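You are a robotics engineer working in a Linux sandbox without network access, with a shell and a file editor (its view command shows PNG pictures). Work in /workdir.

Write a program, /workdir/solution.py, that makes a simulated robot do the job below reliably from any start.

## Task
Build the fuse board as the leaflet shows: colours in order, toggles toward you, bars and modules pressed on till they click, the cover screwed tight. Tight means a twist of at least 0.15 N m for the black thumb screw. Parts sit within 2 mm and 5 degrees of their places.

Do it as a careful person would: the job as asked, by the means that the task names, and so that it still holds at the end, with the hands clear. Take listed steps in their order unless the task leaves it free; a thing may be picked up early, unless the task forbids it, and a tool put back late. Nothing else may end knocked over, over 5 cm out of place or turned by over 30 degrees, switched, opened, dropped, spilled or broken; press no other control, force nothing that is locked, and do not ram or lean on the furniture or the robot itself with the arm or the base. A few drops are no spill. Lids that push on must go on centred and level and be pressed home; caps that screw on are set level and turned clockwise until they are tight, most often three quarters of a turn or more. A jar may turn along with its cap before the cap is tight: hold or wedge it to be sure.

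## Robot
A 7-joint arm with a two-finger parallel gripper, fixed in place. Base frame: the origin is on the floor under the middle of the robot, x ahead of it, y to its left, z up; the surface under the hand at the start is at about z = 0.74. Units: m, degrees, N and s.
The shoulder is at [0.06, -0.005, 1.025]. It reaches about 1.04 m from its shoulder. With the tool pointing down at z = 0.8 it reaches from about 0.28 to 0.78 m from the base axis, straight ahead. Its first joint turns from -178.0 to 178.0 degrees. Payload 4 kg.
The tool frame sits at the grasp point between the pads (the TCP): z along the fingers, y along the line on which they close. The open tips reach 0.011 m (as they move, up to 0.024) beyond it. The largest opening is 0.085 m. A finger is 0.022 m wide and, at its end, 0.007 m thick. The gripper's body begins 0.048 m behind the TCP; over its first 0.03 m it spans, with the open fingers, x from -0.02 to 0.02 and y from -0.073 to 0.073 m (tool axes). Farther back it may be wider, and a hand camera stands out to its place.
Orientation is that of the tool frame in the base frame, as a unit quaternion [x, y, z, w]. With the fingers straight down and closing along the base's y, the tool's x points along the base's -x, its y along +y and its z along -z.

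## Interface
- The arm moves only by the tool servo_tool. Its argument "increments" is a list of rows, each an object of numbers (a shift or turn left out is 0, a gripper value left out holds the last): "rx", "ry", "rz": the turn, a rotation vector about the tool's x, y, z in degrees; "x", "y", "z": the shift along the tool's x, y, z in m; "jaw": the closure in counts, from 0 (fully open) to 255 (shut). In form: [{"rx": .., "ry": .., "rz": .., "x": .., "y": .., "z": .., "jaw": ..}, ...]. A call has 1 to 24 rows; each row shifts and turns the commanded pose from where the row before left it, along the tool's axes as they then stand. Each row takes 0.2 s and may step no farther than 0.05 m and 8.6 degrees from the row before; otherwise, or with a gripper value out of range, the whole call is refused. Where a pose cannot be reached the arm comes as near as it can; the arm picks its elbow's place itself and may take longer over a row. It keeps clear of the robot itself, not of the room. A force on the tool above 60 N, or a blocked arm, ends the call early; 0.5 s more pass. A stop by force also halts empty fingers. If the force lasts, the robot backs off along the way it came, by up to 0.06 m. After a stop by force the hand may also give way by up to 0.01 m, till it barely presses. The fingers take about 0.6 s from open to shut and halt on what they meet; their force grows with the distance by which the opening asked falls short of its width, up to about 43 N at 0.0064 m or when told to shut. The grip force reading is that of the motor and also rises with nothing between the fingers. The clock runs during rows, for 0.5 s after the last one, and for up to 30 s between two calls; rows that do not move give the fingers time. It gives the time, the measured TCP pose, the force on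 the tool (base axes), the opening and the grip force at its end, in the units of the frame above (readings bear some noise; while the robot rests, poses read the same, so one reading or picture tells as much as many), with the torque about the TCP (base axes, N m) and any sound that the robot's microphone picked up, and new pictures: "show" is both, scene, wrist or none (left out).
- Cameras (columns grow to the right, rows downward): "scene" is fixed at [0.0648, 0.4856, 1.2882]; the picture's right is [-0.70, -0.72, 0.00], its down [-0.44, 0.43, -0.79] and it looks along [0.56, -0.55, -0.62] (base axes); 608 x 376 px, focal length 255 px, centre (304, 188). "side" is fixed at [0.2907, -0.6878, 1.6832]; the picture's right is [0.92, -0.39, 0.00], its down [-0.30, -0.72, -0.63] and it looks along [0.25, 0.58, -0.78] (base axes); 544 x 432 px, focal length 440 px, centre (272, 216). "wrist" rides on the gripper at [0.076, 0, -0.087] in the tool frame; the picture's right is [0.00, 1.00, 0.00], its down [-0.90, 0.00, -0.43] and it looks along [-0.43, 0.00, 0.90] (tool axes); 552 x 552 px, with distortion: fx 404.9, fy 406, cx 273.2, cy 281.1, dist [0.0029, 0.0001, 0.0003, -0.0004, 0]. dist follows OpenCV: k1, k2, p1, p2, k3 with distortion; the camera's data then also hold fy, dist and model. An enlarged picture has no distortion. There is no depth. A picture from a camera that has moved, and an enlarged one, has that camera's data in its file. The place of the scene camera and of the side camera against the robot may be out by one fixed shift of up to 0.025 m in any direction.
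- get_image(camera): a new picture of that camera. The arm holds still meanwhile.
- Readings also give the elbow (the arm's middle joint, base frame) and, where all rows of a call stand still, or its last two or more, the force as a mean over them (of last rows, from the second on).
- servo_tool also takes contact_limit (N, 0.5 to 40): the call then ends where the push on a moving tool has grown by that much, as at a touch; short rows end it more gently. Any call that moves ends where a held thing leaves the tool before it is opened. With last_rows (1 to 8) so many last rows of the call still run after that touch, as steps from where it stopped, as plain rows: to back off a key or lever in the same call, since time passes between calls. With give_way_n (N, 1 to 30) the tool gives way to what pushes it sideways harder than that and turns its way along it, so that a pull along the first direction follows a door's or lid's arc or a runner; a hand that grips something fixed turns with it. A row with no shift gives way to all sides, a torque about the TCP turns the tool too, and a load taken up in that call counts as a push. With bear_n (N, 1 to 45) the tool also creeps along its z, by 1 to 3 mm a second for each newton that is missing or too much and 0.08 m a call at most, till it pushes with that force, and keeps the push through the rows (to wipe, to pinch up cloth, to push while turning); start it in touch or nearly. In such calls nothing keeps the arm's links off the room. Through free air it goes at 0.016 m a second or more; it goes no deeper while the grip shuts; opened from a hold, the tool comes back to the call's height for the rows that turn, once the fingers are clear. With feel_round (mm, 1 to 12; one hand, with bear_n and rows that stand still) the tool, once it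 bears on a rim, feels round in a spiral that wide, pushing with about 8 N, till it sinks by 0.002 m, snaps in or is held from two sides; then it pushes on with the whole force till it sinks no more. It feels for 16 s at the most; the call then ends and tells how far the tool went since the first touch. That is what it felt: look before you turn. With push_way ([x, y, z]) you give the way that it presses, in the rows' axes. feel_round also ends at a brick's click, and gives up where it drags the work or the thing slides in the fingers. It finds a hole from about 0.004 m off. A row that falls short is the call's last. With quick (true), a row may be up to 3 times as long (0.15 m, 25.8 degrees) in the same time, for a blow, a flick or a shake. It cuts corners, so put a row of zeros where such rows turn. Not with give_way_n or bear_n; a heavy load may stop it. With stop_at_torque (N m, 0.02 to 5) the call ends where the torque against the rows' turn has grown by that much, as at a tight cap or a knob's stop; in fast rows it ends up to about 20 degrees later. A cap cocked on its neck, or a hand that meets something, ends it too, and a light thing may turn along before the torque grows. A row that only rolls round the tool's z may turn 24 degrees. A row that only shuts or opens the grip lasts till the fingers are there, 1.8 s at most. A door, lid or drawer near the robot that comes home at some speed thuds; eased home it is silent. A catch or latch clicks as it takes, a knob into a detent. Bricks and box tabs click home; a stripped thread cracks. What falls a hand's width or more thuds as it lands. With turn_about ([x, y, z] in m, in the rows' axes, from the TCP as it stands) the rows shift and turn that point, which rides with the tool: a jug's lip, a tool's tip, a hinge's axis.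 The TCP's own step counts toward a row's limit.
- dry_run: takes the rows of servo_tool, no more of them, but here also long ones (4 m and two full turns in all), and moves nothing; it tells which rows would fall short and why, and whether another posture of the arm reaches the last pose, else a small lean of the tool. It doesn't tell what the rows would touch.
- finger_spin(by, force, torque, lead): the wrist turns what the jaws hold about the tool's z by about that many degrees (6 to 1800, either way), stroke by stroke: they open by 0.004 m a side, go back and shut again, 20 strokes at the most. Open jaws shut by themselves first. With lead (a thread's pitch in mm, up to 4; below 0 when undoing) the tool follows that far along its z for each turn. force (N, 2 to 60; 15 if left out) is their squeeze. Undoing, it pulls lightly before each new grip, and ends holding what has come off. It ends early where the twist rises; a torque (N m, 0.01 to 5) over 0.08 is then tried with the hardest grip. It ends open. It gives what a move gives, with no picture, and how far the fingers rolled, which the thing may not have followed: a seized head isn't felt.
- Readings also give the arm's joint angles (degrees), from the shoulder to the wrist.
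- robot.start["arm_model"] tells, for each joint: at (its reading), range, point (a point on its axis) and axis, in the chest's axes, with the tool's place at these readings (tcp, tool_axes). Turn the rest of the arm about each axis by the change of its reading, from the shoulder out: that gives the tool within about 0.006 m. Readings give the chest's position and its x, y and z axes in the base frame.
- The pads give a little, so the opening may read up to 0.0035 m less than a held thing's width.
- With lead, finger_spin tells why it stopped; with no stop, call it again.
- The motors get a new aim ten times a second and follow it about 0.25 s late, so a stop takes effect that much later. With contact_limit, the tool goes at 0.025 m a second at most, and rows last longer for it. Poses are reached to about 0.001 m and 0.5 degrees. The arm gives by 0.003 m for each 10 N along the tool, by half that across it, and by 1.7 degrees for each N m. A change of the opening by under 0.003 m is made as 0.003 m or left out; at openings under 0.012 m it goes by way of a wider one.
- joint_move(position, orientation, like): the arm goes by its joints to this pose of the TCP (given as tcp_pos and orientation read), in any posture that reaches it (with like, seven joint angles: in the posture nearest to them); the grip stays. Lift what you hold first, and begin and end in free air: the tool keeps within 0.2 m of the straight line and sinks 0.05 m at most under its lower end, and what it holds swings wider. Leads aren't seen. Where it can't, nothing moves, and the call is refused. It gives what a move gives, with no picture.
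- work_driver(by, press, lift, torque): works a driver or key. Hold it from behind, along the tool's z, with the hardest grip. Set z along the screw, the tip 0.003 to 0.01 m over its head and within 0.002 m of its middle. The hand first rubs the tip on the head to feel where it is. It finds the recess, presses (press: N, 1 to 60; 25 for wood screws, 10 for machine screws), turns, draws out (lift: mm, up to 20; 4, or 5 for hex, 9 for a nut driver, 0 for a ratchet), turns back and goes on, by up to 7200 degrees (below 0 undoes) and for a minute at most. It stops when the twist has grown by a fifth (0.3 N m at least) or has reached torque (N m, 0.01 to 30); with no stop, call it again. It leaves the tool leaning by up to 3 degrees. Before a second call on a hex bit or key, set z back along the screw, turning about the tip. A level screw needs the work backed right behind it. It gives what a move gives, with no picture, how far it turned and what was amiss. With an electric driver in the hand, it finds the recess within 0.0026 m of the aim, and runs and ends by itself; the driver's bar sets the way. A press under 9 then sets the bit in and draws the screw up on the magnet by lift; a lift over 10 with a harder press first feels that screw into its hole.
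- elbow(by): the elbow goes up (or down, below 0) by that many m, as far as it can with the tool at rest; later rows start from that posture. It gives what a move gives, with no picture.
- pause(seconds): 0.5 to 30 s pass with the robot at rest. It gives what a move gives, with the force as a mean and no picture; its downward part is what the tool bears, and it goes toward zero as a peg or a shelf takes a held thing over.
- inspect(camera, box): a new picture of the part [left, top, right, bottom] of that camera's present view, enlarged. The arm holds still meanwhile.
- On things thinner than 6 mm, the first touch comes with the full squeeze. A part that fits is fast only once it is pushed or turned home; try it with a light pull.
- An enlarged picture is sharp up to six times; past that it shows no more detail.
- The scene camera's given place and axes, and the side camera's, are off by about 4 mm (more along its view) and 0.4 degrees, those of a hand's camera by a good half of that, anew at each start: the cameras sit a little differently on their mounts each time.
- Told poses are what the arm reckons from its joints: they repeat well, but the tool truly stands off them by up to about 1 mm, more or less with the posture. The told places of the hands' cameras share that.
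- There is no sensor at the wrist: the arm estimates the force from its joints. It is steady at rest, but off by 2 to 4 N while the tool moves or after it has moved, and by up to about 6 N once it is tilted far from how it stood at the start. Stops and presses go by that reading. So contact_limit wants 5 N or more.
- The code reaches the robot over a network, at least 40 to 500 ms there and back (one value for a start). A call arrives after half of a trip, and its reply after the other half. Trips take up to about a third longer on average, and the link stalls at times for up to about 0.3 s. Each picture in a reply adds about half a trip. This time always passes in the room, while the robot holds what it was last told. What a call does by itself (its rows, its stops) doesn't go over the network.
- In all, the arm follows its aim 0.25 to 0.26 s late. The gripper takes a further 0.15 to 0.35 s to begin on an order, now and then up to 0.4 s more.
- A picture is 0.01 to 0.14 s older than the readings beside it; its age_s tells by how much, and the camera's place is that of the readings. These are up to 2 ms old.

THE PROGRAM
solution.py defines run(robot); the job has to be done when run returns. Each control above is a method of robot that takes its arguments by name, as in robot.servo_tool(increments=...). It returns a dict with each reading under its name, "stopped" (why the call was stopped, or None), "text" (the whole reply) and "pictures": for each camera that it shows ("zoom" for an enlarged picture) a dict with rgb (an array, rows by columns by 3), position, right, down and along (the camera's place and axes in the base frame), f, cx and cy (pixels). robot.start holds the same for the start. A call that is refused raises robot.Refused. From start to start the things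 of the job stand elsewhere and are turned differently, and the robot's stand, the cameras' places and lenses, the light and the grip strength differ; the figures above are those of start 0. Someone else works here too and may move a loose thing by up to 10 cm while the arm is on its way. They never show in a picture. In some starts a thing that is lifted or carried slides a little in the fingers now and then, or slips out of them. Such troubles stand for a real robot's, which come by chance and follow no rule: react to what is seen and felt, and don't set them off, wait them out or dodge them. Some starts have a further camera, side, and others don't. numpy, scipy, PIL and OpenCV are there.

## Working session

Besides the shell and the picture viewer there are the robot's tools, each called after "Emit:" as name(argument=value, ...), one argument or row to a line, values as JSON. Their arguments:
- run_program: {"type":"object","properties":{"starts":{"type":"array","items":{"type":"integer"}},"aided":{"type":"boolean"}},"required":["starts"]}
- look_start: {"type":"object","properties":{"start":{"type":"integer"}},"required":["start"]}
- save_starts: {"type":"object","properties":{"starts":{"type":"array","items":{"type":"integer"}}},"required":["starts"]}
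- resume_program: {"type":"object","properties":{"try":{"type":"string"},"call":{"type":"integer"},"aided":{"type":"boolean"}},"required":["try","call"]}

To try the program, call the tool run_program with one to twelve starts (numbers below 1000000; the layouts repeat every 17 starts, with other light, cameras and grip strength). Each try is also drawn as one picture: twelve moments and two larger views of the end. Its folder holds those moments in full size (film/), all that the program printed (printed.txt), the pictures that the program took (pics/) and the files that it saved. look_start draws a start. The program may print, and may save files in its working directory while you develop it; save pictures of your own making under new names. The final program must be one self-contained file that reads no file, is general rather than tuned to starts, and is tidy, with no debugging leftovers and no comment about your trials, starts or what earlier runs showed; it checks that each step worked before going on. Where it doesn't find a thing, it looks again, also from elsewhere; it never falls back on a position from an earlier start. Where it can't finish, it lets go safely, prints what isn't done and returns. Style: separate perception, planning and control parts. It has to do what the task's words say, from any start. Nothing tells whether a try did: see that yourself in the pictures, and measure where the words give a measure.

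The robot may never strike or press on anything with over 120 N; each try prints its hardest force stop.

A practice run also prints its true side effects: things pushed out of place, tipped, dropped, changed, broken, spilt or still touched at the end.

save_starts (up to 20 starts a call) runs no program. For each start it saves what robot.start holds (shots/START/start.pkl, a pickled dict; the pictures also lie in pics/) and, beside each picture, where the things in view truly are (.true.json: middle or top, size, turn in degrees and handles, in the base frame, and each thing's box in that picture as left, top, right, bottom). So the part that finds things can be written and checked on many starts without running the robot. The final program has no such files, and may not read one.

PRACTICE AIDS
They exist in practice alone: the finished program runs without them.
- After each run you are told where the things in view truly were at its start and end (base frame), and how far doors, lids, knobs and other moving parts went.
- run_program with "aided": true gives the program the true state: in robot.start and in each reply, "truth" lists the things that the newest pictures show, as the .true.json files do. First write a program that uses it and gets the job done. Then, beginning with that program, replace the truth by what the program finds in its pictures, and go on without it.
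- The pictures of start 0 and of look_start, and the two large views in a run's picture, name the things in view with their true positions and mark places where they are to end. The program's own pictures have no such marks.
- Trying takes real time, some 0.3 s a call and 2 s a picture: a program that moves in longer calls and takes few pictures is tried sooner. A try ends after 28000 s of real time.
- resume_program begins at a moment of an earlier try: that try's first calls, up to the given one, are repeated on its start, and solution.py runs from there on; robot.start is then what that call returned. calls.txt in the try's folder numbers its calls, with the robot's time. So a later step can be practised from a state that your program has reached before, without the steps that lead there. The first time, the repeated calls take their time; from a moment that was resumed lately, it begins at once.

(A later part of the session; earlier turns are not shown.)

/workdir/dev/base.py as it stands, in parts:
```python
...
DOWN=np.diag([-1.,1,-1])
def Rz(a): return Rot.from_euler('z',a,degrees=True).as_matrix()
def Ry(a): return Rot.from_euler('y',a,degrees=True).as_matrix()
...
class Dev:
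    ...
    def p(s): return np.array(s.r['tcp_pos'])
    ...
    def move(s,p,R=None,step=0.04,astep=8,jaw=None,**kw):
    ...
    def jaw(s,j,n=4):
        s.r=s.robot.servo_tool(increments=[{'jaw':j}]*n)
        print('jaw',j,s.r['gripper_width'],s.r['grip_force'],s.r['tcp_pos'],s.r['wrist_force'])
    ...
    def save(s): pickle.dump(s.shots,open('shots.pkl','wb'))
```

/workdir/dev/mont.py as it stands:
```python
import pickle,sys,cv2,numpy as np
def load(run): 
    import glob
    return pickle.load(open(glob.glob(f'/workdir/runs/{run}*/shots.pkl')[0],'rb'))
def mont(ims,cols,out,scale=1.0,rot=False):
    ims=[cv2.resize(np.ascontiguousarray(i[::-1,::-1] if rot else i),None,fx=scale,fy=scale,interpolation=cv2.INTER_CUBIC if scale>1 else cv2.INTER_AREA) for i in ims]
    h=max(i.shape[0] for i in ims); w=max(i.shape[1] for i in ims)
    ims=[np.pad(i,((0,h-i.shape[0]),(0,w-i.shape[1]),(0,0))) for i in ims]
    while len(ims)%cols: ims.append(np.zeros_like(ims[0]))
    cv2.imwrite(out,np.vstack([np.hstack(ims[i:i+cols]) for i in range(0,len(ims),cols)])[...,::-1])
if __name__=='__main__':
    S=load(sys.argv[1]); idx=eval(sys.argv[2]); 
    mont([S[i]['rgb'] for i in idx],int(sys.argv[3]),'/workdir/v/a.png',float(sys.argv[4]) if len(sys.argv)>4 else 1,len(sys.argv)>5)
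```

View /workdir/v/a.png

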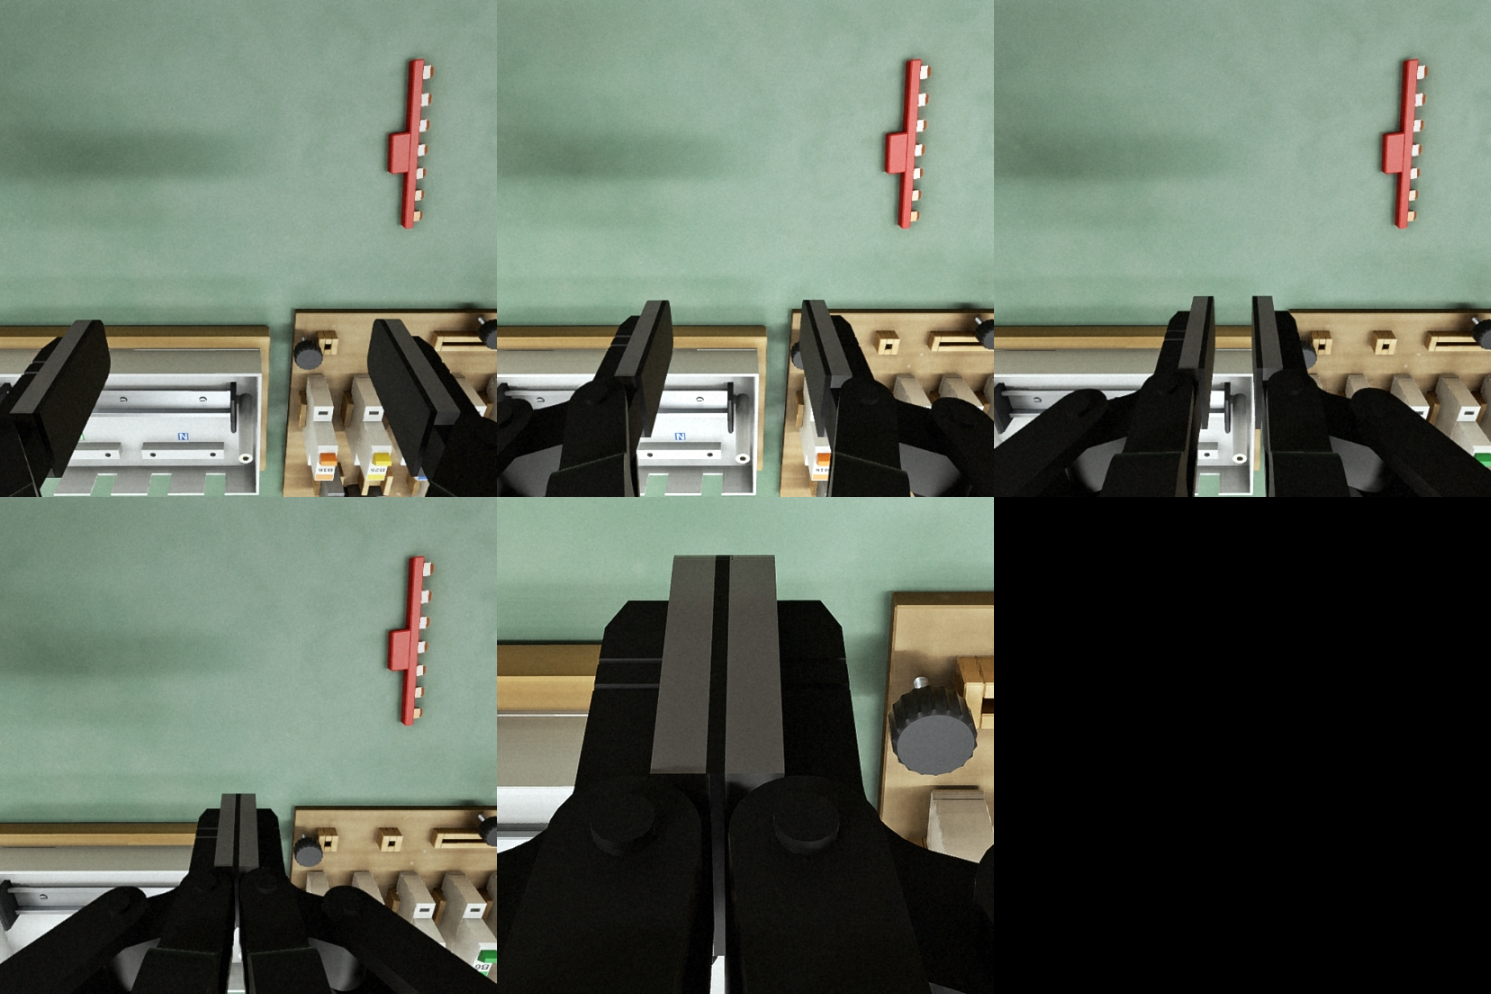

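```bash
cd /workdir; cat > dev/tri.py <<'EOF'
import sys; sys.path.insert(0,'/workdir/dev')
from mont import load
import numpy as np
np.set_printoptions(precision=1,suppress=True)
def ray(p,u,v):
    d=p['along']+p['right']*(u-p['cx'])/p['f']+p['down']*(v-p['cy'])/p.get('fy',p['f']); return p['position'],d/np.linalg.norm(d)
def mk(S,idx,cols,sc):
    T=round(552*sc)
    def r(X,Y):
        c,rw=int(X//T),int(Y//T); return ray(S[idx[rw*cols+c]],551-(X-c*T)/sc,551-(Y-rw*T)/sc)
    def tri(*pts):
        A=np.zeros((3,3));b=np.zeros(3); R=[r(*q) for q in pts]
        for o,d in R: M=np.eye(3)-np.outer(d,d);A+=M;b+=M@o
        x=np.linalg.solve(A,b); return x,max(np.linalg.norm(np.cross(x-o,d)) for o,d in R)*1000
    def pl(q,z):
        o,d=r(*q); return o+d*(z-o[2])/d[2]
    return tri,pl
if __name__=='__main__':
    tri,pl=mk(load('004'),[19,17,15,18,16,14,26,24,22,25,23,21],3,0.9)
    def loc(x): return np.array([-(x[1]+0.07),x[0]-0.655,x[2]-0.74])*1000
    F=dict(h1=[(250,212),(247,1219)],h2=[(657,213),(662,1219)],h3=[(854,211),(845,1219)],h4=[(1258,212),(1263,1219)],
     bRL=[(203,187),(206,1205)],bFL=[(201,240),(199,1239)],bFLb=[(208,249),(205,1265)],bFR=[(707,241),(709,1239)],
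     wallRL=[(32,49),(77,1079)],wallRR=[(1474,44),(1435,1078)],n1L=[(183,47),(208,1078)],n1R=[(276,46),(289,1078)],n1b=[(206,92),(219,1151)],n2L=[(582,48),(601,1078)],n2R=[(674,47),(683,1078)],n3L=[(834,46),(824,1078)],
     Ntl=[(363,263),(348,1274)],Nbr=[(407,306),(390,1302)],Etl=[(1101,265),(1121,1274)],Ebr=[(1147,308),(1167,1302)],
     screw1=[(299,642),(315,1641)],screw2=[(755,639),(758,1637)],railRL=[(178,567),(201,1576)],railFL=[(168,721),(170,1683)],railRR=[(1333,561),(1311,1571)],
     stopFb=[(174,742),(173,1722)],stopRt=[(148,538),(187,1513)],stopFt=[(131,741),(136,1650)],floorRL=[(86,102),(108,1177)],wallF=[(745,941),(745,1776)],boardF=[(745,982),(745,1934)])
    for k,v in F.items(): x,e=tri(*v); print(k,loc(x),round(e,1))
    for q in [(168,834),(164,893),(326,832),(758,829),(758,889),(1348,828)]: print('tick',loc(pl(q,0.7595)))
    print('post',loc(pl((12,620),.828)),loc(pl((38,620),.828)))
    S=load('005'); tri,pl=mk(S,list(range(12)),3,0.9)
    print('comb')
    for k,v in dict(e1=[(219,89),(862,163),(1087,222)],e2=[(234,89),(869,170),(1089,210)],e3=[(279,409),(603,311),(1415,257)],tab1=[(284,198),(802,236),(1215,207)],tab2=[(295,272),(741,268),(1290,214)],t1=[(198,116),(830,166),(1097,246)],t7=[(233,388),(609,281),(1388,290)]).items():
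        x,e=tri(*v); print(k,x*1000,round(e,1))
    print('screw')
    for k,v in dict(top=[(300,702),(801,622)],nest=[(102,803),(601,753)],nest2=[(224,803),(728,753)],nestb=[(112,829),(605,829)],tray=[(362,950),(872,905)],trayb=[(360,962),(869,953)]).items():
        x,e=tri(*v); print(k,x*1000,round(e,1))
    print('module')
    def loc(x): return np.array([-(x[1]-0.125),x[0]-0.654,x[2]-0.75])*1000
    for k,v in dict(sFL=[(722,1367),(1117,1284),(229,1806)],sFR=[(782,1367),(1154,1315),(292,1806)],noseb=[(781,1304),(1207,1284),(291,1767)],noseR=[(781,1129),(1325,1138),(290,1616)],togF=[(777,1238),(1214,1174),(284,1643)],togT=[(777,1224),(1224,1164),(284,1633)],togb=[(777,1256),(1215,1190),(283,1667)],togR=[(776,1208),(1243,1170)],noseF=[(784,1274),(1197,1203),(293,1677)],slot=[(751,1338),(1158,1285),(260,1787)],stripe=[(780,1157),(1296,1149)],stripe2=[(780,1133),(1318,1137)],sRR=[(778,1114),(1369,1188)],bot=[(778,1390),(1174,1399),(289,1911)],nestF=[(800,1305),(1243,1353),(311,1829)],nestR=[(798,1213),(1327,1298),(306,1770)]).items():
        x,e=tri(*v); print(k,loc(x),round(e,1))
EOF
python3 dev/tri.py
```

```text
h1 [-85.1  51.2  34.3] 0.0
h2 [-20.5  51.3  34.2] 0.2
h3 [27.8 51.4 34.2] 0.2
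h4 [92.3 51.3 34.3] 0.3
bRL [-97.2  57.9  33.8] 0.0
bFL [-96.9  44.6  32.9] 0.1
bFLb [-97.2  44.6  24.1] 0.4
bFR [-8.2 44.4 33. ] 0.3
wallRL [-134.    86.3   54.8] 0.5
wallRR [141.5  86.4  55. ] 0.3
n1L [-98.2  86.4  55. ] 0.2
n1R [-76.1  86.4  55. ] 0.1
n1b [-98.2  83.   33.4] 0.1
n2L [-37.6  86.4  54.9] 0.1
n2R [-15.5  86.5  54.9] 0.2
n3L [22.7 86.3 55. ] 0.3
Ntl [-58.4  40.6  24.3] 0.1
Nbr [-46.7  29.6  24.2] 0.5
Etl [54.8 40.8 24.2] 0.3
Ebr [65.7 29.8 24.1] 0.3
screw1 [-76.8 -20.2  26.7] 0.2
screw2 [  3.6 -20.2  27. ] 0.2
railRL [-105.8   -2.9   31. ] 0.2
railFL [-104.9  -38.1   32.1] 0.1
railRR [113.1  -2.7  31.6] 0.4
stopFb [-105.3  -42.6   24.1] 0.2
stopRt [-107.5    1.7   47.1] 0.6
stopFt [-107.7  -42.6   47.6] 0.2
floorRL [-131.9   84.3   23.5] 0.2
wallF [  0.6 -83.   55.2] 0.2
boardF [  0.6 -95.5  20.4] 0.2
tick [-106.6  -63.1   19.5]
tick [-106.5  -75.9   19.5]
tick [-69.9 -63.   19.5]
tick [  3.7 -62.9  19.5]
tick [  3.6 -76.   19.5]
tick [113.8 -62.8  19.5]
post [-120.   -20.2   88. ] [-114.9  -20.2   88. ]
comb
e1 [454.6 188.4 752.1] 3.8
e2 [455.1 182.9 752.6] 2.3
e3 [331.  166.9 753.4] 2.8
tab1 [409.7 164.1 752.3] 2.6
tab2 [380.5 160.2 754. ] 2.9
t1 [445.2 196.9 749. ] 2.6
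t7 [338.2 182.6 749.4] 3.8
screw
top [571.4 106.  780.7] 0.0
nest [561.9 135.3 763.7] 0.2
nest2 [561.9 116.8 763.8] 0.1
nestb [562.1 135.  750.3] 0.4
tray [542.9  96.1 749.8] 0.0
trayb [543.   96.  741.3] 0.2
module
sFL [ -4.6 -39.8  43.2] 0.9
sFR [ 12.7 -39.3  43.1] 1.3
noseb [ 12.9 -21.   43.8] 0.6
noseR [13.  22.9 72.2] 1.0
togF [ 10.5 -12.9  77.9] 0.6
togT [10.6 -9.5 79.4] 0.5
togb [ 10.6 -14.6  72. ] 1.2
togR [10.4 -3.1 74. ] 0.6
noseF [ 12.5 -20.8  72.3] 0.6
slot [  3.9 -31.4  43.7] 0.6
stripe [12.1 13.3 73.4] 0.2
stripe2 [12.3 20.9 73.8] 0.5
sRR [13.1 41.3 46. ] 0.3
bot [ 12.9 -38.6   6.5] 2.3
nestF [ 20.1 -14.8  17.7] 0.9
nestR [20.3 17.7 18.8] 0.5
```

```bash
cd /workdir; cat > dev/e1.py <<'EOF'
def run(robot):
    d=Dev(robot)
    def st(rows,**k):
        d.r=robot.servo_tool(increments=rows,**k); return d.r
    def pr(tag): print(tag,d.r['time'],d.r['tcp_pos'],d.r['orientation'],d.r['wrist_force'],d.r['moment'],d.r['gripper_width'],d.r['grip_force'],d.r['stopped'])
    def side(name,mag=3):
        c=robot.start['pictures']['side']; q=d.p+[0,0,0.09]-c['position']
        u=c['cx']+c['f']*(q@c['right'])/(q@c['along']); v=c['cy']+c['f']*(q@c['down'])/(q@c['along'])
        r=robot.inspect(camera='side',box=[int(u-80),int(v-64),int(u+80),int(v+64)]); pic=r['pictures']['zoom']; pic['tcp']=d.p; pic['R']=d.R; pic['name']=name; d.shots.append(pic)
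    c=robot.start['pictures']['side']
    P=np.array([0.40,-0.1,0.95])
    d.r=robot.joint_move(position=list(P),orientation=[0,1,0,0],like=[0,15,0,100,0,60,170]); pr('jm')
    v=P+[0,0,0.09]-c['position']; az=np.degrees(np.arctan2(v[1],v[0])); el=np.degrees(np.arctan2(-v[2],np.hypot(v[0],v[1])))
    print(az,el)
    d.move(P,Rz(az)@Ry(el)@DOWN); side('a'); d.jaw(215,1); side('b')
    d.move(P,Rz(az)@Ry(el)@DOWN@Rz(90)); side('c')
    d.move([0.40,-0.1,0.80],DOWN); d.jaw(255,1)
    d.move([0.40,-0.1,0.770],DOWN)
    st([{'z':0.0005}]*20,contact_limit=8); pr('touch'); print(d.r['text'].split('\n')[0:2])
    st([{}]*2); pr('rest')
    st([{'z':0.002}]); pr('+2')
    st([{'z':0.002}]); pr('+2')
    d.move([0.40,-0.1,0.92],DOWN)
    C=np.array([0.594,-0.134,0]); yaw=-10
    G=C+Rz(yaw)@[0,-0.021,0]
    R=Rz(yaw)@DOWN
    d.move(G+[0,0,0.92],R,jaw=110)
    d.move(G+[0,0,0.787],R,step=0.02); pr('down')
    d.jaw(255,1); pr('shut')
    for i in range(4):
        d.move(d.p+[0,0,0.004],R); pr('up')
    d.move(G+[0,0,0.85],R,step=0.01); st([{}]*3); pr('lifted'); side('d',2)
    d.move([0.56,-0.12,0.85],Rz(-90)@DOWN,step=0.01,astep=4); st([{}]*3); pr('turned'); side('e',2)
    d.move([0.58,-0.12,0.85],Rz(-90)@DOWN,step=0.01,astep=4)
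    d.move([0.58,-0.12,0.787],Rz(-90)@DOWN,step=0.005); pr('set')
    d.jaw(110,1)
    d.move([0.58,-0.12,0.92],Rz(-90)@DOWN)
    d.save()
EOF
cat dev/base.py dev/e1.py > solution.py
```

```text
(no output)
```

Emit:
run_program(
  starts=[3],
)

```text
start 3: the program ran to its end; ended at 52 s after 32 calls; force stops 0; side effects: none; picture: runs/007_start3/film.png
truly, at the start (base frame, m): fuse board case middle [0.594, -0.134, 0.784], turned -10.0 degrees; black cable entry middle [0.498, -0.28, 0.753], turned -8.0 degrees; black cable entry middle [0.554, -0.401, 0.762], turned -90.0 degrees; black cable entry middle [0.554, -0.465, 0.762], turned -90.0 degrees; black cable entry middle [0.554, -0.529, 0.762], turned -90.0 degrees; white fuse board cover middle [0.684, -0.433, 0.776], turned -90.0 degrees; red isolator module middle [0.718, 0.298, 0.789], turned -90.0 degrees; teal leakage module middle [0.718, 0.224, 0.789], turned -90.0 degrees; black breaker module middle [0.604, 0.263, 0.789], turned -90.0 degrees; yellow breaker module middle [0.604, 0.122, 0.789], turned -90.0 degrees; blue breaker module middle [0.604, 0.169, 0.789], turned -90.0 degrees; orange breaker module middle [0.604, 0.075, 0.789], turned -90.0 degrees; purple breaker module middle [0.604, 0.31, 0.789], turned -90.0 degrees; green breaker module middle [0.604, 0.216, 0.789], turned -90.0 degrees; grey blank module middle [0.76, 0.045, 0.757], turned -90.0 degrees; grey blank module middle [0.765, 0.127, 0.758], turned -3.0 degrees
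truly, at the end (base frame, m): fuse board case middle [0.603, -0.119, 0.784], turned -90.0 degrees; black cable entry middle [0.498, -0.28, 0.753], turned -8.0 degrees; black cable entry middle [0.554, -0.401, 0.762], turned -90.0 degrees; black cable entry middle [0.554, -0.465, 0.762], turned -90.0 degrees; black cable entry middle [0.554, -0.529, 0.762], turned -90.0 degrees; white fuse board cover middle [0.684, -0.433, 0.776], turned -90.0 degrees; red isolator module middle [0.718, 0.298, 0.789], turned -90.0 degrees; teal leakage module middle [0.718, 0.224, 0.789], turned -90.0 degrees; black breaker module middle [0.604, 0.263, 0.789], turned -90.0 degrees; yellow breaker module middle [0.604, 0.122, 0.789], turned -90.0 degrees; blue breaker module middle [0.604, 0.169, 0.789], turned -90.0 degrees; orange breaker module middle [0.604, 0.075, 0.789], turned -90.0 degrees; purple breaker module middle [0.604, 0.31, 0.789], turned -90.0 degrees; green breaker module middle [0.604, 0.216, 0.789], turned -90.0 degrees; grey blank module middle [0.76, 0.045, 0.757], turned -90.0 degrees; grey blank module middle [0.765, 0.127, 0.758], turned -3.0 degrees
.21, 0.06, 0.18] 0.0351 37.5 None
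t=31.0 move [ 0.5903 -0.1564  0.7916] err [-0.3  0.4 -3.7] 0.12deg F [1.8, -4.2, -7.7] M [0.04, -0.2, -0.24] w 0.0348 q [-47.2, 69.2, -68.8, 81.2, 65.3, 73.7, 143.4] stop None
up 31.0 [0.59, -0.156, 0.7879] [0.087, 0.996, 0.0, 0.001] [1.8, -4.2, -7.7] [0.04, -0.2, -0.24] 0.0348 37.3 None
t=31.9 move [ 0.59   -0.156   0.7919] err [-0.4  2.3 -2.3] 0.70deg F [-0.6, -3.1, -12.8] M [0.17, -0.15, 0.04] w 0.0348 q [-46.7, 69.1, -68.8, 80.8, 65.0, 74.4, 143.9] stop None
up 31.9 [0.5896, -0.1537, 0.7896] [0.083, 0.997, -0.002, -0.004] [-0.6, -3.1, -12.8] [0.17, -0.15, 0.04] 0.0348 37.7 None
t=32.9 move [ 0.5896 -0.1537  0.7936] err [ 1.5 -1.3  5.8] 0.27deg F [0.3, -1.8, -15.0] M [-0.01, 0.15, -0.01] w 0.0348 q [-47.2, 68.4, -69.4, 80.5, 64.2, 74.6, 144.1] stop None
up 32.9 [0.5911, -0.155, 0.7994] [0.088, 0.996, 0.002, 0.001] [0.3, -1.8, -15.0] [-0.01, 0.15, -0.01] 0.0348 37.7 None
t=33.7 move [ 0.5911 -0.155   0.8034] err [0.  0.2 0.2] 0.25deg F [-0.2, -1.7, -17.6] M [0.05, -0.02, -0.08] w 0.0348 q [-47.2, 68.0, -69.6, 80.4, 63.9, 75.0, 144.2] stop None
up 33.7 [0.5911, -0.1548, 0.8036] [0.088, 0.996, 0.002, 0.0] [-0.2, -1.7, -17.6] [0.05, -0.02, -0.08] 0.0348 38.1 None
t=36.1 move [ 0.5904 -0.1547  0.85  ] err [-0.6  1.  -0.5] 0.27deg F [-0.9, -1.2, -12.5] M [-0.05, -0.04, 0.11] w 0.0348 q [-47.2, 64.7, -72.5, 78.3, 61.3, 79.8, 145.4] stop None
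lifted 37.4 [0.5898, -0.154, 0.8499] [0.088, 0.996, -0.002, -0.001] [-0.9, -1.2, -12.5] [-0.06, -0.05, 0.1] 0.0348 37.8 None
t=42.3 move [ 0.56 -0.12  0.85] err [-0.1 -0.5 -0.3] 0.55deg F [1.5, -4.1, -13.9] M [0.62, 0.39, 0.16] w 0.0348 q [-44.8, 54.0, -59.2, 87.4, 48.7, 67.0, 66.8] stop None
turned 43.5 [0.5598, -0.1197, 0.85] [0.707, 0.707, 0.001, -0.001] [1.1, -4.2, -13.7] [0.6, 0.49, 0.05] 0.0348 38.1 None
t=45.0 move [ 0.58 -0.12  0.85] err [-1.  -0.1 -0.7] 0.16deg F [-1.1, -3.1, -14.9] M [0.45, 0.1, 0.21] w 0.0348 q [-42.3, 55.4, -58.2, 83.0, 48.5, 68.8, 67.5] stop None
t=48.3 move [ 0.58  -0.12   0.787] err [1.1 0.1 1.1] 0.18deg F [-1.0, -2.1, -11.1] M [0.61, -0.16, -0.02] w 0.0348 q [-41.3, 60.6, -55.3, 85.5, 53.7, 62.8, 64.1] stop None
set 48.3 [0.5811, -0.1199, 0.7881] [0.708, 0.707, 0.001, 0.001] [-1.0, -2.1, -11.1] [0.61, -0.16, -0.02] 0.0348 38.1 None
jaw 110 0.0489 0.2 [0.5803, -0.1212, 0.7867] [-0.2, -0.3, 0.0]
t=51.8 move [ 0.58 -0.12  0.92] err [1.2 1.1 1. ] 0.16deg F [-1.0, -2.4, -2.0] M [0.27, -0.1, 0.01] w 0.0489 q [-42.5, 50.7, -61.6, 77.4, 44.4, 77.1, 70.8] stop None
```

```bash
cd /workdir; cut -c1-150 runs/007*/printed.txt | head -20;  python3 dev/mont.py 007 "[0,1,2,4]" 2 1.3
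```

```text
jm 5.0 [0.3996, -0.1, 0.9501] [0.0, 1.0, 0.0, 0.0] [-0.6, 0.5, -0.1] [-0.06, -0.01, 0.02] 0.0853 0.1 None
59.49890520847514 32.88244259102671
t=7.4 move [ 0.4  -0.1   0.95] err [-0.5  0.  -0.5] 1.90deg F [-1.4, -0.7, 1.0] M [0.12, -0.06, 0.19] w 0.0853 q [-38.5, 61.5, -91.0, 101.5, 60.1, 117
jaw 215 0.0135 0.1 [0.3995, -0.0997, 0.9495] [-1.2, -0.6, 1.1]
t=12.7 move [ 0.4  -0.1   0.95] err [-0.4  0.4  0. ] 0.21deg F [-0.8, -1.1, 0.9] M [0.11, -0.02, 0.2] w 0.0135 q [-33.3, 42.0, -64.2, 101.2, 49.7, 96.
t=14.8 move [ 0.4 -0.1  0.8] err [ 0.8  0.2 -0.6] 0.47deg F [1.3, -0.6, 1.1] M [0.12, 0.22, 0.2] w 0.0135 q [-61.9, 59.2, -75.3, 121.0, 68.3, 62.9, 13
jaw 255 0.0 30.1 [0.4009, -0.0998, 0.8003] [0.4, -0.4, -0.7]
t=16.9 move [ 0.4  -0.1   0.77] err [ 0.1  0.2 -0.9] 0.23deg F [-2.0, -0.9, 0.7] M [0.14, -0.38, 0.19] w 0.0 q [-59.8, 62.4, -71.6, 122.1, 73.6, 61.2,
touch 21.0 [0.3995, -0.1006, 0.7643] [0.001, 1.0, -0.001, -0.001] [-2.7, -2.4, 0.2] [0.36, -0.41, 0.12] 0.0 30.5 stopped in row 17: the force on the t
['time: 21.0', 'tcp_pos: [0.3995, -0.1006, 0.7643]']
rest 22.0 [0.3996, -0.1004, 0.7643] [0.001, 1.0, -0.001, -0.001] [-2.5, -2.3, -0.2] [0.39, -0.44, 0.12] 0.0 30.2 None
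+2 22.9 [0.3996, -0.1004, 0.7642] [0.001, 1.0, -0.001, 0.0] [-3.6, -2.1, 4.5] [0.4, -0.46, 0.13] 0.0 30.3 None
+2 23.7 [0.3996, -0.1003, 0.7642] [0.001, 1.0, -0.001, 0.0] [-4.5, -2.1, 9.7] [0.4, -0.4, 0.11] 0.0 30.8 None
t=25.2 move [ 0.4  -0.1   0.92] err [-0.2  0.4 -3.3] 0.62deg F [1.1, -1.0, -3.3] M [0.18, 0.2, 0.07] w 0.0 q [-68.1, 49.4, -89.6, 113.3, 52.2, 74.7, 1
t=26.9 move [ 0.5904 -0.1547  0.92  ] err [-0.2 -0.7 -2.3] 0.57deg F [-1.5, -0.9, -2.9] M [0.01, -0.19, 0.15] w 0.0483 q [-46.5, 59.6, -74.5, 72.3, 56
t=28.9 move [ 0.5904 -0.1547  0.787 ] err [0.6 0.4 0. ] 0.33deg F [-0.2, -1.0, 0.8] M [0.25, -0.13, 0.12] w 0.0483 q [-47.0, 69.3, -68.9, 81.1, 65.5, 
down 28.9 [0.591, -0.1543, 0.787] [0.085, 0.996, 0.0, 0.002] [-0.2, -1.0, 0.8] [0.25, -0.13, 0.12] 0.0483 0.2 None
jaw 255 0.0351 37.5 [0.5903, -0.1564, 0.7876] [1.0, -4.4, -0.1]
shut 30.2 [0.5903, -0.1564, 0.7876] [0.088, 0.996, 0.0, 0.003] [1.0, -4.4, -0.1] [0.21, 0.06, 0.18] 0.0351 37.5 None
t=31.0 move [ 0.5903 -0.1564  0.7916] err [-0.3  0.4 -3.7] 0.12deg F [1.8, -4.2, -7.7] M [0.04, -0.2, -0.24] w 0.0348 q [-47.2, 69.2, -68.8, 81.2, 65.
```

View /workdir/v/a.png

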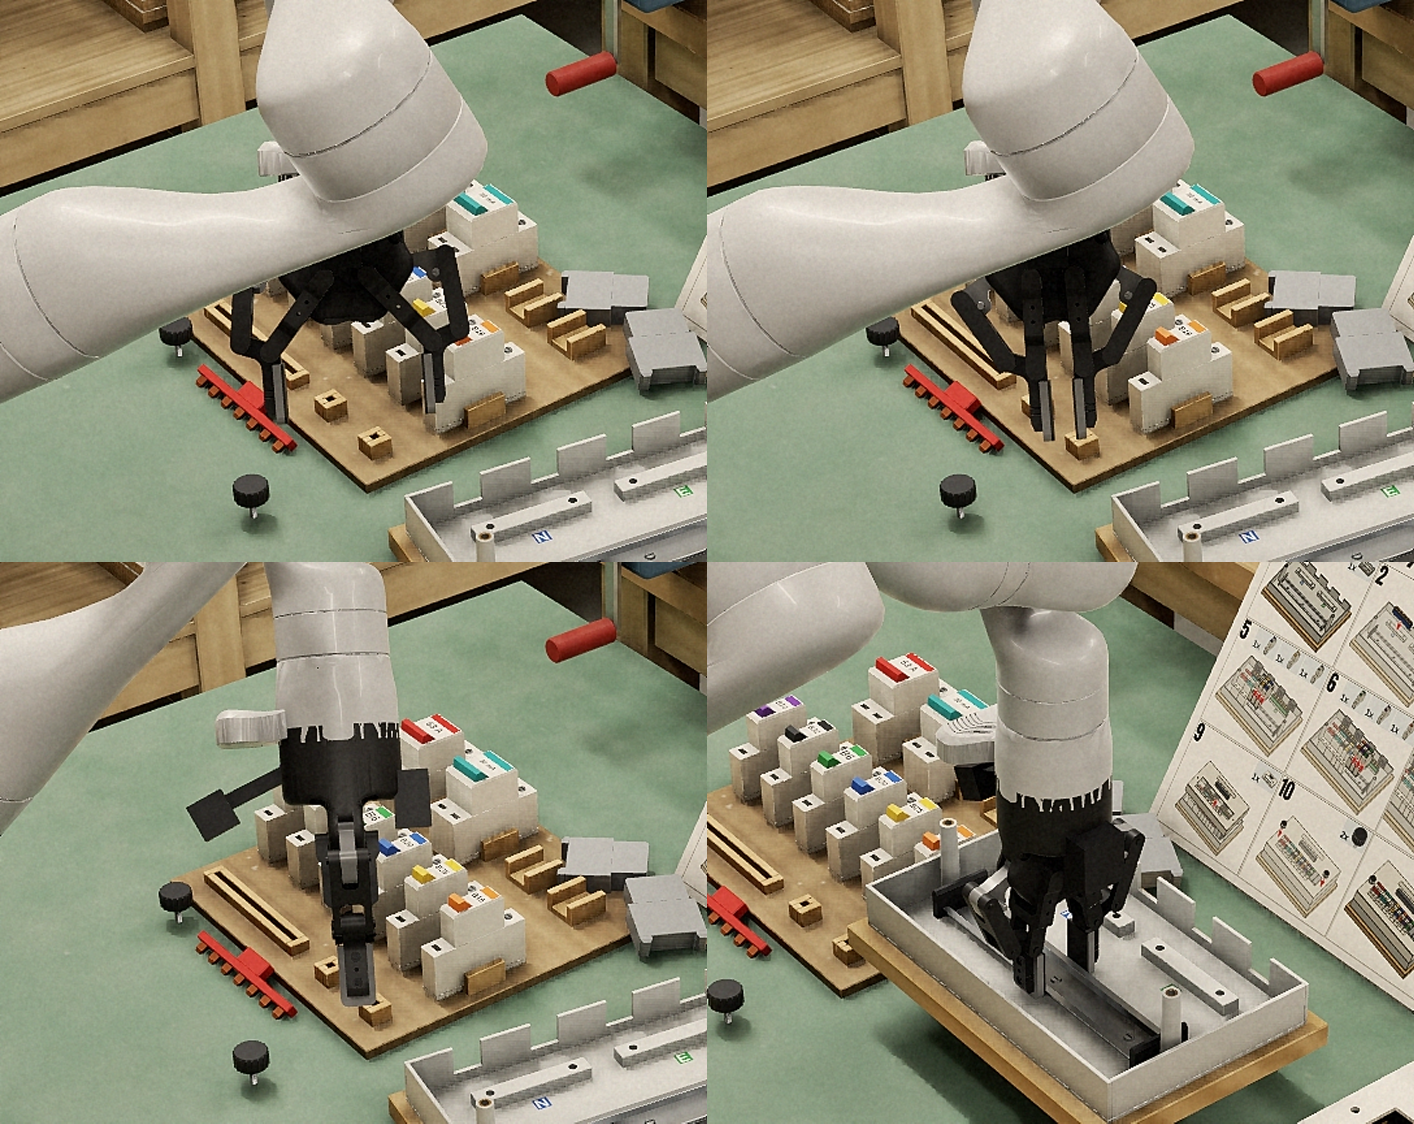

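```bash
cd /workdir; mkdir -p src
cat > src/a_geometry.py <<'EOF'
import itertools
import math

import cv2
import numpy as np
from scipy import ndimage
from scipy.spatial import ConvexHull
from scipy.spatial.transform import Rotation

MM = 0.001
X, Y, Z = np.eye(3)
TABLE_Z = 0.74


# ======================================================================================
# Geometry: poses are 4 x 4 matrices, shapes are unions of convex solids
# ======================================================================================

def pose(position=(0, 0, 0), rotation=None):
    out = np.eye(4)
    out[:3, 3] = position
    if rotation is not None:
        out[:3, :3] = rotation
    return out


def turn(axis, degrees):
    return Rotation.from_rotvec(np.asarray(axis, float) * math.radians(degrees)).as_matrix()


def turned(axis, degrees):
    return pose(rotation=turn(axis, degrees))


def shift_mm(x=0.0, y=0.0, z=0.0):
    return pose((x * MM, y * MM, z * MM))


def raised(frame, height):
    return pose((0, 0, height)) @ frame


def inverse(frame):
    return pose(-frame[:3, :3].T @ frame[:3, 3], frame[:3, :3].T)


def carry(frame, points):
    return np.asarray(points) @ frame[:3, :3].T + frame[:3, 3]


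def rotvec(rotation):
    return Rotation.from_matrix(rotation).as_rotvec()


def twist(frame):
    """Shift and rotation vector of a pose, as six numbers."""
    return np.r_[frame[:3, 3], rotvec(frame[:3, :3])]


def untwist(six):
    return pose(six[:3], Rotation.from_rotvec(six[3:]).as_matrix())


def gap(a, b, point=(0, 0, 0)):
    """How far two poses of one body are apart: metres at a point of the body, and degrees."""
    return (float(np.linalg.norm(carry(a, point) - carry(b, point))),
            math.degrees(np.linalg.norm(rotvec(a[:3, :3].T @ b[:3, :3]))))


def unit(vector):
    return vector / np.maximum(np.linalg.norm(vector, axis=-1, keepdims=True), 1e-12)


def heading(vector):
    return math.degrees(math.atan2(vector[1], vector[0]))


def angle_between(a, b):
    return math.degrees(math.acos(np.clip(unit(a) @ unit(b), -1, 1)))


def wrap(degrees):
    return (degrees + 180) % 360 - 180


class Solid:
    """A convex body of one colour, from its corners in mm. Paint is a solid too thin to touch."""

    def __init__(self, corners_mm, colour, paint=False):
        self.corners = np.array(corners_mm, float) * MM
        self.colour, self.paint = colour, paint
        hull = ConvexHull(self.corners)
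        keys = np.round(hull.equations * (1e4, 1e4, 1e4, 1e6)) + 0.0
        _, first, face = np.unique(keys, axis=0, return_index=True, return_inverse=True)
        face = face.ravel()
        self.planes = hull.equations[first]
        self.triangles = [(corner, face[k]) for k, corner in enumerate(hull.simplices)]
        self.edges = [(*np.delete(hull.simplices[k], j), face[k], face[other])
                      for k in range(len(face)) for j, other in enumerate(hull.neighbors[k])
                      if face[k] < face[other]]
        self.low, self.high = self.corners.min(0), self.corners.max(0)

    def holds(self, points):
        return (points @ self.planes[:, :3].T + self.planes[:, 3]).max(-1) < 0


def block(x, y, z, colour, bevel=0.0):
    """A box over the ranges x, y and z; a single number means that far to either side of zero."""
    ranges = np.array([(-r, r) if np.isscalar(r) else r for r in (x, y, z)], float)
    middle, half = ranges.mean(1), abs(ranges[:, 1] - ranges[:, 0]) / 2
    signs = np.array(list(itertools.product((-1, 1), repeat=3)))
    insets = (1 - np.eye(3)) * bevel if bevel else np.zeros((1, 3))
    return Solid([middle + sign * (half - inset) for sign in signs for inset in insets], colour)


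def patch(x, y, z, colour):
    """Paint over the ranges x and y, on a level face at height z."""
    solid = block(x, y, (z - 0.05, z + 0.05), colour)
    solid.paint = True
    return solid


def prism(outline, axis, ends, colour):
    """An outline in the two other coordinates, drawn out along axis 0, 1 or 2."""
    return Solid([np.insert(np.array(p, float), axis, end) for p in outline for end in ends], colour)


def lathe(centre, axis, profile, colour, sides=16, paint=False):
    """A body of revolution from (radius, place along the axis) pairs."""
    ring = [(math.cos(a), math.sin(a)) for a in np.arange(sides) * 2 * math.pi / sides]
    return Solid([np.insert(np.add(centre, np.multiply(radius, spoke)), axis, place)
                  for radius, place in profile for spoke in ring], colour, paint)


def disc(centre, axis, place, radius, colour):
    return lathe(centre, axis, [(radius, place - 0.05), (radius, place + 0.05)], colour, paint=True)


class Shape:
    """A rigid thing: its solids, the boxes that bound them, and points on its edges and faces."""

    def __init__(self, solids, spacing=2 * MM):
        self.solids, self.spacing = solids, spacing
        self.bodies = [s for s in solids if not s.paint]
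        self.corners = np.vstack([s.corners for s in self.bodies])
        self.middle = (self.corners.min(0) + self.corners.max(0)) / 2
        self.radius = np.linalg.norm(self.corners - self.middle, axis=1).max()
        self.boxes = Boxes(np.array([(s.low + s.high) / 2 for s in self.bodies]),
                           np.tile(np.eye(3), (len(self.bodies), 1, 1)),
                           np.array([(s.high - s.low) / 2 for s in self.bodies]))
        self._sample_edges()

    def holds(self, points):
        inside = np.zeros(points.shape[:-1], bool)
        for solid in self.bodies:
            near = ((points > solid.low) & (points < solid.high)).all(-1)
            inside[near] |= solid.holds(points[near])
        return inside

    def _sample_edges(self):
        """Keeps the edges that show on the union: not buried ones, nor seams in a flat face."""
        rows = []
        for index, solid in enumerate(self.solids):
            for i, j, f, g in solid.edges:
                a, b = solid.corners[i], solid.corners[j]
                length = np.linalg.norm(b - a)
                if length < 0.7 * MM:
                    continue
                count = max(1, round(length / (self.spacing / 2 if solid.paint else self.spacing)))
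                for t in (np.arange(count) + 0.5) / count:
                    rows.append((*(a + t * (b - a)), *((b - a) / length), *solid.planes[f, :3],
                                 *solid.planes[g, :3], index, i, j, t))
        rows = np.array(rows)
        points, along, first = rows[:, :3], rows[:, 3:6], rows[:, 6:9]
        angles = (np.arange(16) + 0.5) * math.pi / 8
        ring = (np.cos(angles)[:, None] * first[:, None]
                + np.sin(angles)[:, None] * np.cross(along, first)[:, None])
        buried = self.holds(points[:, None] + 0.2 * MM * ring).sum(1)
        paint = np.array([s.paint for s in self.solids])[rows[:, 12].astype(int)]
        rows = rows[np.where(paint, ~self.holds(points) & (buried < 14), (buried != 8) & (buried < 14))]
        self.edge_points, self.edge_along = rows[:, :3], rows[:, 3:6]
        self.edge_normals = rows[:, 6:12].reshape(-1, 2, 3)
        self.edge_owner = rows[:, 12].astype(int)
        self.edge_source = rows[:, 13:]
        self.edge_sharp = (self.edge_normals[:, 0] * self.edge_normals[:, 1]).sum(1) < 0.6

    def hides(self, eye, points):
        """Which points this shape hides from the eye (all in the shape's frame)."""
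        hidden = np.zeros(len(points), bool)
        rays = points - eye
        reach = 1 - 0.3 * MM / np.linalg.norm(rays, axis=1)
        for solid, crossed in zip(self.bodies, self.boxes.crossed(eye, rays, reach).T):
            if crossed.any():
                hidden[crossed] |= ray_hits(solid.planes, eye, rays[crossed], reach[crossed])
        return hidden


def ray_hits(planes, eye, rays, reach):
    """Whether rays from the eye pass through a convex body before the fraction `reach` of them."""
    rate = rays @ planes[:, :3].T
    rate = np.where(abs(rate) < 1e-12, 1e-12, rate)
    cut = -(planes[:, :3] @ eye + planes[:, 3] + 0.02 * MM) / rate
    enter = np.where(rate < 0, cut, 0).max(1)
    leave = np.where(rate > 0, cut, np.inf).min(1)
    return (enter < leave) & (enter < reach)


class Boxes:
    """A set of oriented boxes: centres, axes (as columns) and half sizes."""

    def __init__(self, centres, axes, halves):
        self.centres, self.axes, self.halves = centres, axes, halves

    def __len__(self):
        return len(self.centres)

    def __getitem__(self, chosen):
        return Boxes(self.centres[chosen], self.axes[chosen], self.halves[chosen])

    def __add__(self, other):
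        return Boxes(*(np.concatenate([getattr(self, field), getattr(other, field)])
                       for field in ("centres", "axes", "halves")))

    @staticmethod
    def none():
        return Boxes(np.zeros((0, 3)), np.zeros((0, 3, 3)), np.zeros((0, 3)))

    def at(self, frame):
        return Boxes(carry(frame, self.centres), frame[:3, :3] @ self.axes, self.halves)

    def grown(self, margin):
        return Boxes(self.centres, self.axes, self.halves + margin)

    def extents(self):
        return (abs(self.axes) @ self.halves[..., None])[..., 0]

    def crossed(self, eye, rays, reach):
        """For each ray and box, whether the ray enters the box before the fraction `reach` of it."""
        start = np.einsum("bi,bij->bj", eye - self.centres, self.axes)
        rate = (rays @ self.axes.transpose(1, 0, 2).reshape(3, -1)).reshape(len(rays), -1, 3)
        rate = np.where(abs(rate) < 1e-12, 1e-12, rate)
        middle, span = -start / rate, self.halves / abs(rate)
        enter, leave = (middle - span).max(2), (middle + span).min(2)
        return (enter < leave) & (leave > 0) & (enter < reach[:, None])

    def clearance(self, frames, others, most=0.02):
        """For each frame, the least gap (up to `most`) between these boxes there and the others."""
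        frames = np.asarray(frames).reshape(-1, 4, 4)
        least = np.full(len(frames), most)
        if not len(others) or not len(self) or not len(frames):
            return least
        centres = np.einsum("fij,bj->fbi", frames[:, :3, :3], self.centres) + frames[:, None, :3, 3]
        axes = frames[:, None, :3, :3] @ self.axes
        extents = (abs(axes) @ self.halves[..., None])[..., 0] + most
        spans = others.extents()
        close = ((others.centres + spans > (centres - extents).min((0, 1)))
                 & (others.centres - spans < (centres + extents).max((0, 1)))).all(1)
        others, spans = others[close], spans[close]
        near = np.ones((len(frames), len(self), len(others)), bool)
        for k in range(3):
            near &= abs(centres[..., k, None] - others.centres[:, k]) < extents[..., k, None] + spans[:, k]
        f, b, o = np.nonzero(near)
        np.minimum.at(least, f, box_gaps(centres[f, b], axes[f, b], self.halves[b],
                                         others.centres[o], others.axes[o], others.halves[o]))
        return least


def box_gaps(centre_a, axes_a, half_a, centre_b, axes_b, half_b):
    """The widest gap between pairs of boxes along their separating axes; negative if they overlap."""
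    rotation = axes_a.transpose(0, 2, 1) @ axes_b
    size = abs(rotation)
    offset = np.einsum("nij,ni->nj", axes_a, centre_b - centre_a)
    widest = np.maximum(
        (abs(offset) - half_a - np.einsum("nij,nj->ni", size, half_b)).max(1, initial=-1),
        (abs(np.einsum("nij,ni->nj", rotation, offset)) - half_b
         - np.einsum("nij,ni->nj", size, half_a)).max(1, initial=-1))
    for i, j in itertools.product(range(3), repeat=2):
        i1, i2, j1, j2 = (i + 1) % 3, (i + 2) % 3, (j + 1) % 3, (j + 2) % 3
        length = np.sqrt(np.maximum(1 - rotation[:, i, j] ** 2, 1e-9))
        apart = (abs(offset[:, i2] * rotation[:, i1, j] - offset[:, i1] * rotation[:, i2, j])
                 - half_a[:, i1] * size[:, i2, j] - half_a[:, i2] * size[:, i1, j]
                 - half_b[:, j1] * size[:, i, j2] - half_b[:, j2] * size[:, i, j1])
        widest = np.maximum(widest, np.where(length > 0.02, apart / length, -1))
    return widest
EOF
cat > dev/t2.py <<'EOF'
import sys; sys.path.insert(0,'/workdir/dev')
from tri import *
S=load('005'); tri,pl=mk(S,list(range(12,28)),4,0.85)
def show(t,F):
    print(t)
    for k,v in F.items(): x,e=tri(*v); print(' ',k,x*1000,round(e,1))
show('entry',dict(tl=[(621,637),(1095,601)],tr=[(812,615),(1285,602)],fl=[(628,727),(1090,641)],fr=[(823,703),(1287,642)],g1=[(652,666),(1121,615)],g2=[(654,688),(1120,626)],bl=[(638,754),(1093,759)]))
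show('blue',dict(a=[(76,1203),(540,1154)],b=[(368,1086),(850,1119)],c=[(386,1134),(860,1152)],d=[(96,1253),(544,1193)],br1=[(118,1275),(562,1220)],br2=[(384,1161),(856,1178)],p1=[(98,1160),(573,1138)],p2=[(320,1072),(800,1112)]))
show('green',dict(s1=[(1661,1015),(285,1487)],s7=[(1609,1276),(153,1660)],br=[(1592,1297),(128,1678)],br2=[(1619,1301),(155,1690)],p=[(1574,1306),(114,1688)]))
show('cover',dict(c1=[(978,1595),(1420,1688)],c2=[(1304,1527),(1675,1544)],c3=[(1393,1697),(1829,1608)],c4=[(991,1804),(1581,1847)],w1=[(1026,1674),(1526,1724)],w2=[(1312,1609),(1733,1587)],w3=[(1334,1659),(1771,1606)],w4=[(1033,1734),(1573,1767)],h1=[(1007,1708),(1527,1758)],h2=[(1339,1629),(1756,1587)],ha=[(1106,1606),(1571,1635)],hb=[(1226,1597),(1664,1590)],hc=[(1112,1631),(1582,1656)],bot=[(1004,1822),(1583,1868)]))
EOF
python3 dev/t2.py
```

```text
entry
  tl [ 617.8 -336.2  775.9] 0.2
  tr [ 616.1 -366.6  776.2] 0.1
  fl [ 603.2 -335.4  776.3] 0.3
  fr [ 601.6 -365.7  776.6] 0.3
  g1 [ 612.2 -340.3  776.1] 0.0
  g2 [ 608.7 -340.2  776. ] 0.1
  bl [ 603.9 -335.8  754.4] 0.3
blue
  a [ 517.7 -300.4  758.2] 0.3
  b [ 535.6 -383.4  757.6] 0.7
  c [ 522.1 -385.1  755.7] 0.3
  d [ 504.3 -303.1  755.2] 0.5
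  br1 [ 498.3 -307.7  751.2] 0.3
  br2 [ 515.8 -383.7  751.5] 0.2
  p1 [ 528.9 -307.7  755.9] 0.2
  p2 [ 542.6 -371.   755.8] 0.1
green
  s1 [ 561.5 -490.   789.3] 0.1
  s7 [ 506.7 -456.4  771.3] 0.1
  br [ 504.  -450.7  768.1] 0.2
  br2 [ 501.4 -457.   766.4] 0.0
  p [ 504.7 -446.6  764.4] 0.3
cover
  c1 [ 826.  -255.5  783.3] 0.6
  c2 [ 811.4 -531.6  788. ] 0.9
  c3 [ 644.6 -522.5  788.6] 0.9
  c4 [ 659.4 -248.4  787.6] 1.4
  w1 [ 743.  -281.4  785.8] 1.1
  w2 [ 726.4 -499.8  788.9] 4.1
  w3 [ 685.2 -497.6  786.2] 1.6
  w4 [ 697.4 -278.9  785. ] 1.1
  h1 [ 721.4 -265.3  786.2] 0.6
  h2 [ 707.1 -511.9  788.6] 0.9
  ha [ 770.9 -348.4  802.3] 1.3
  hb [ 750.8 -434.2  805.8] 0.3
  hc [ 758.8 -347.4  788.5] 0.2
  bot [ 655.  -247.3  767.7] 2.2
```

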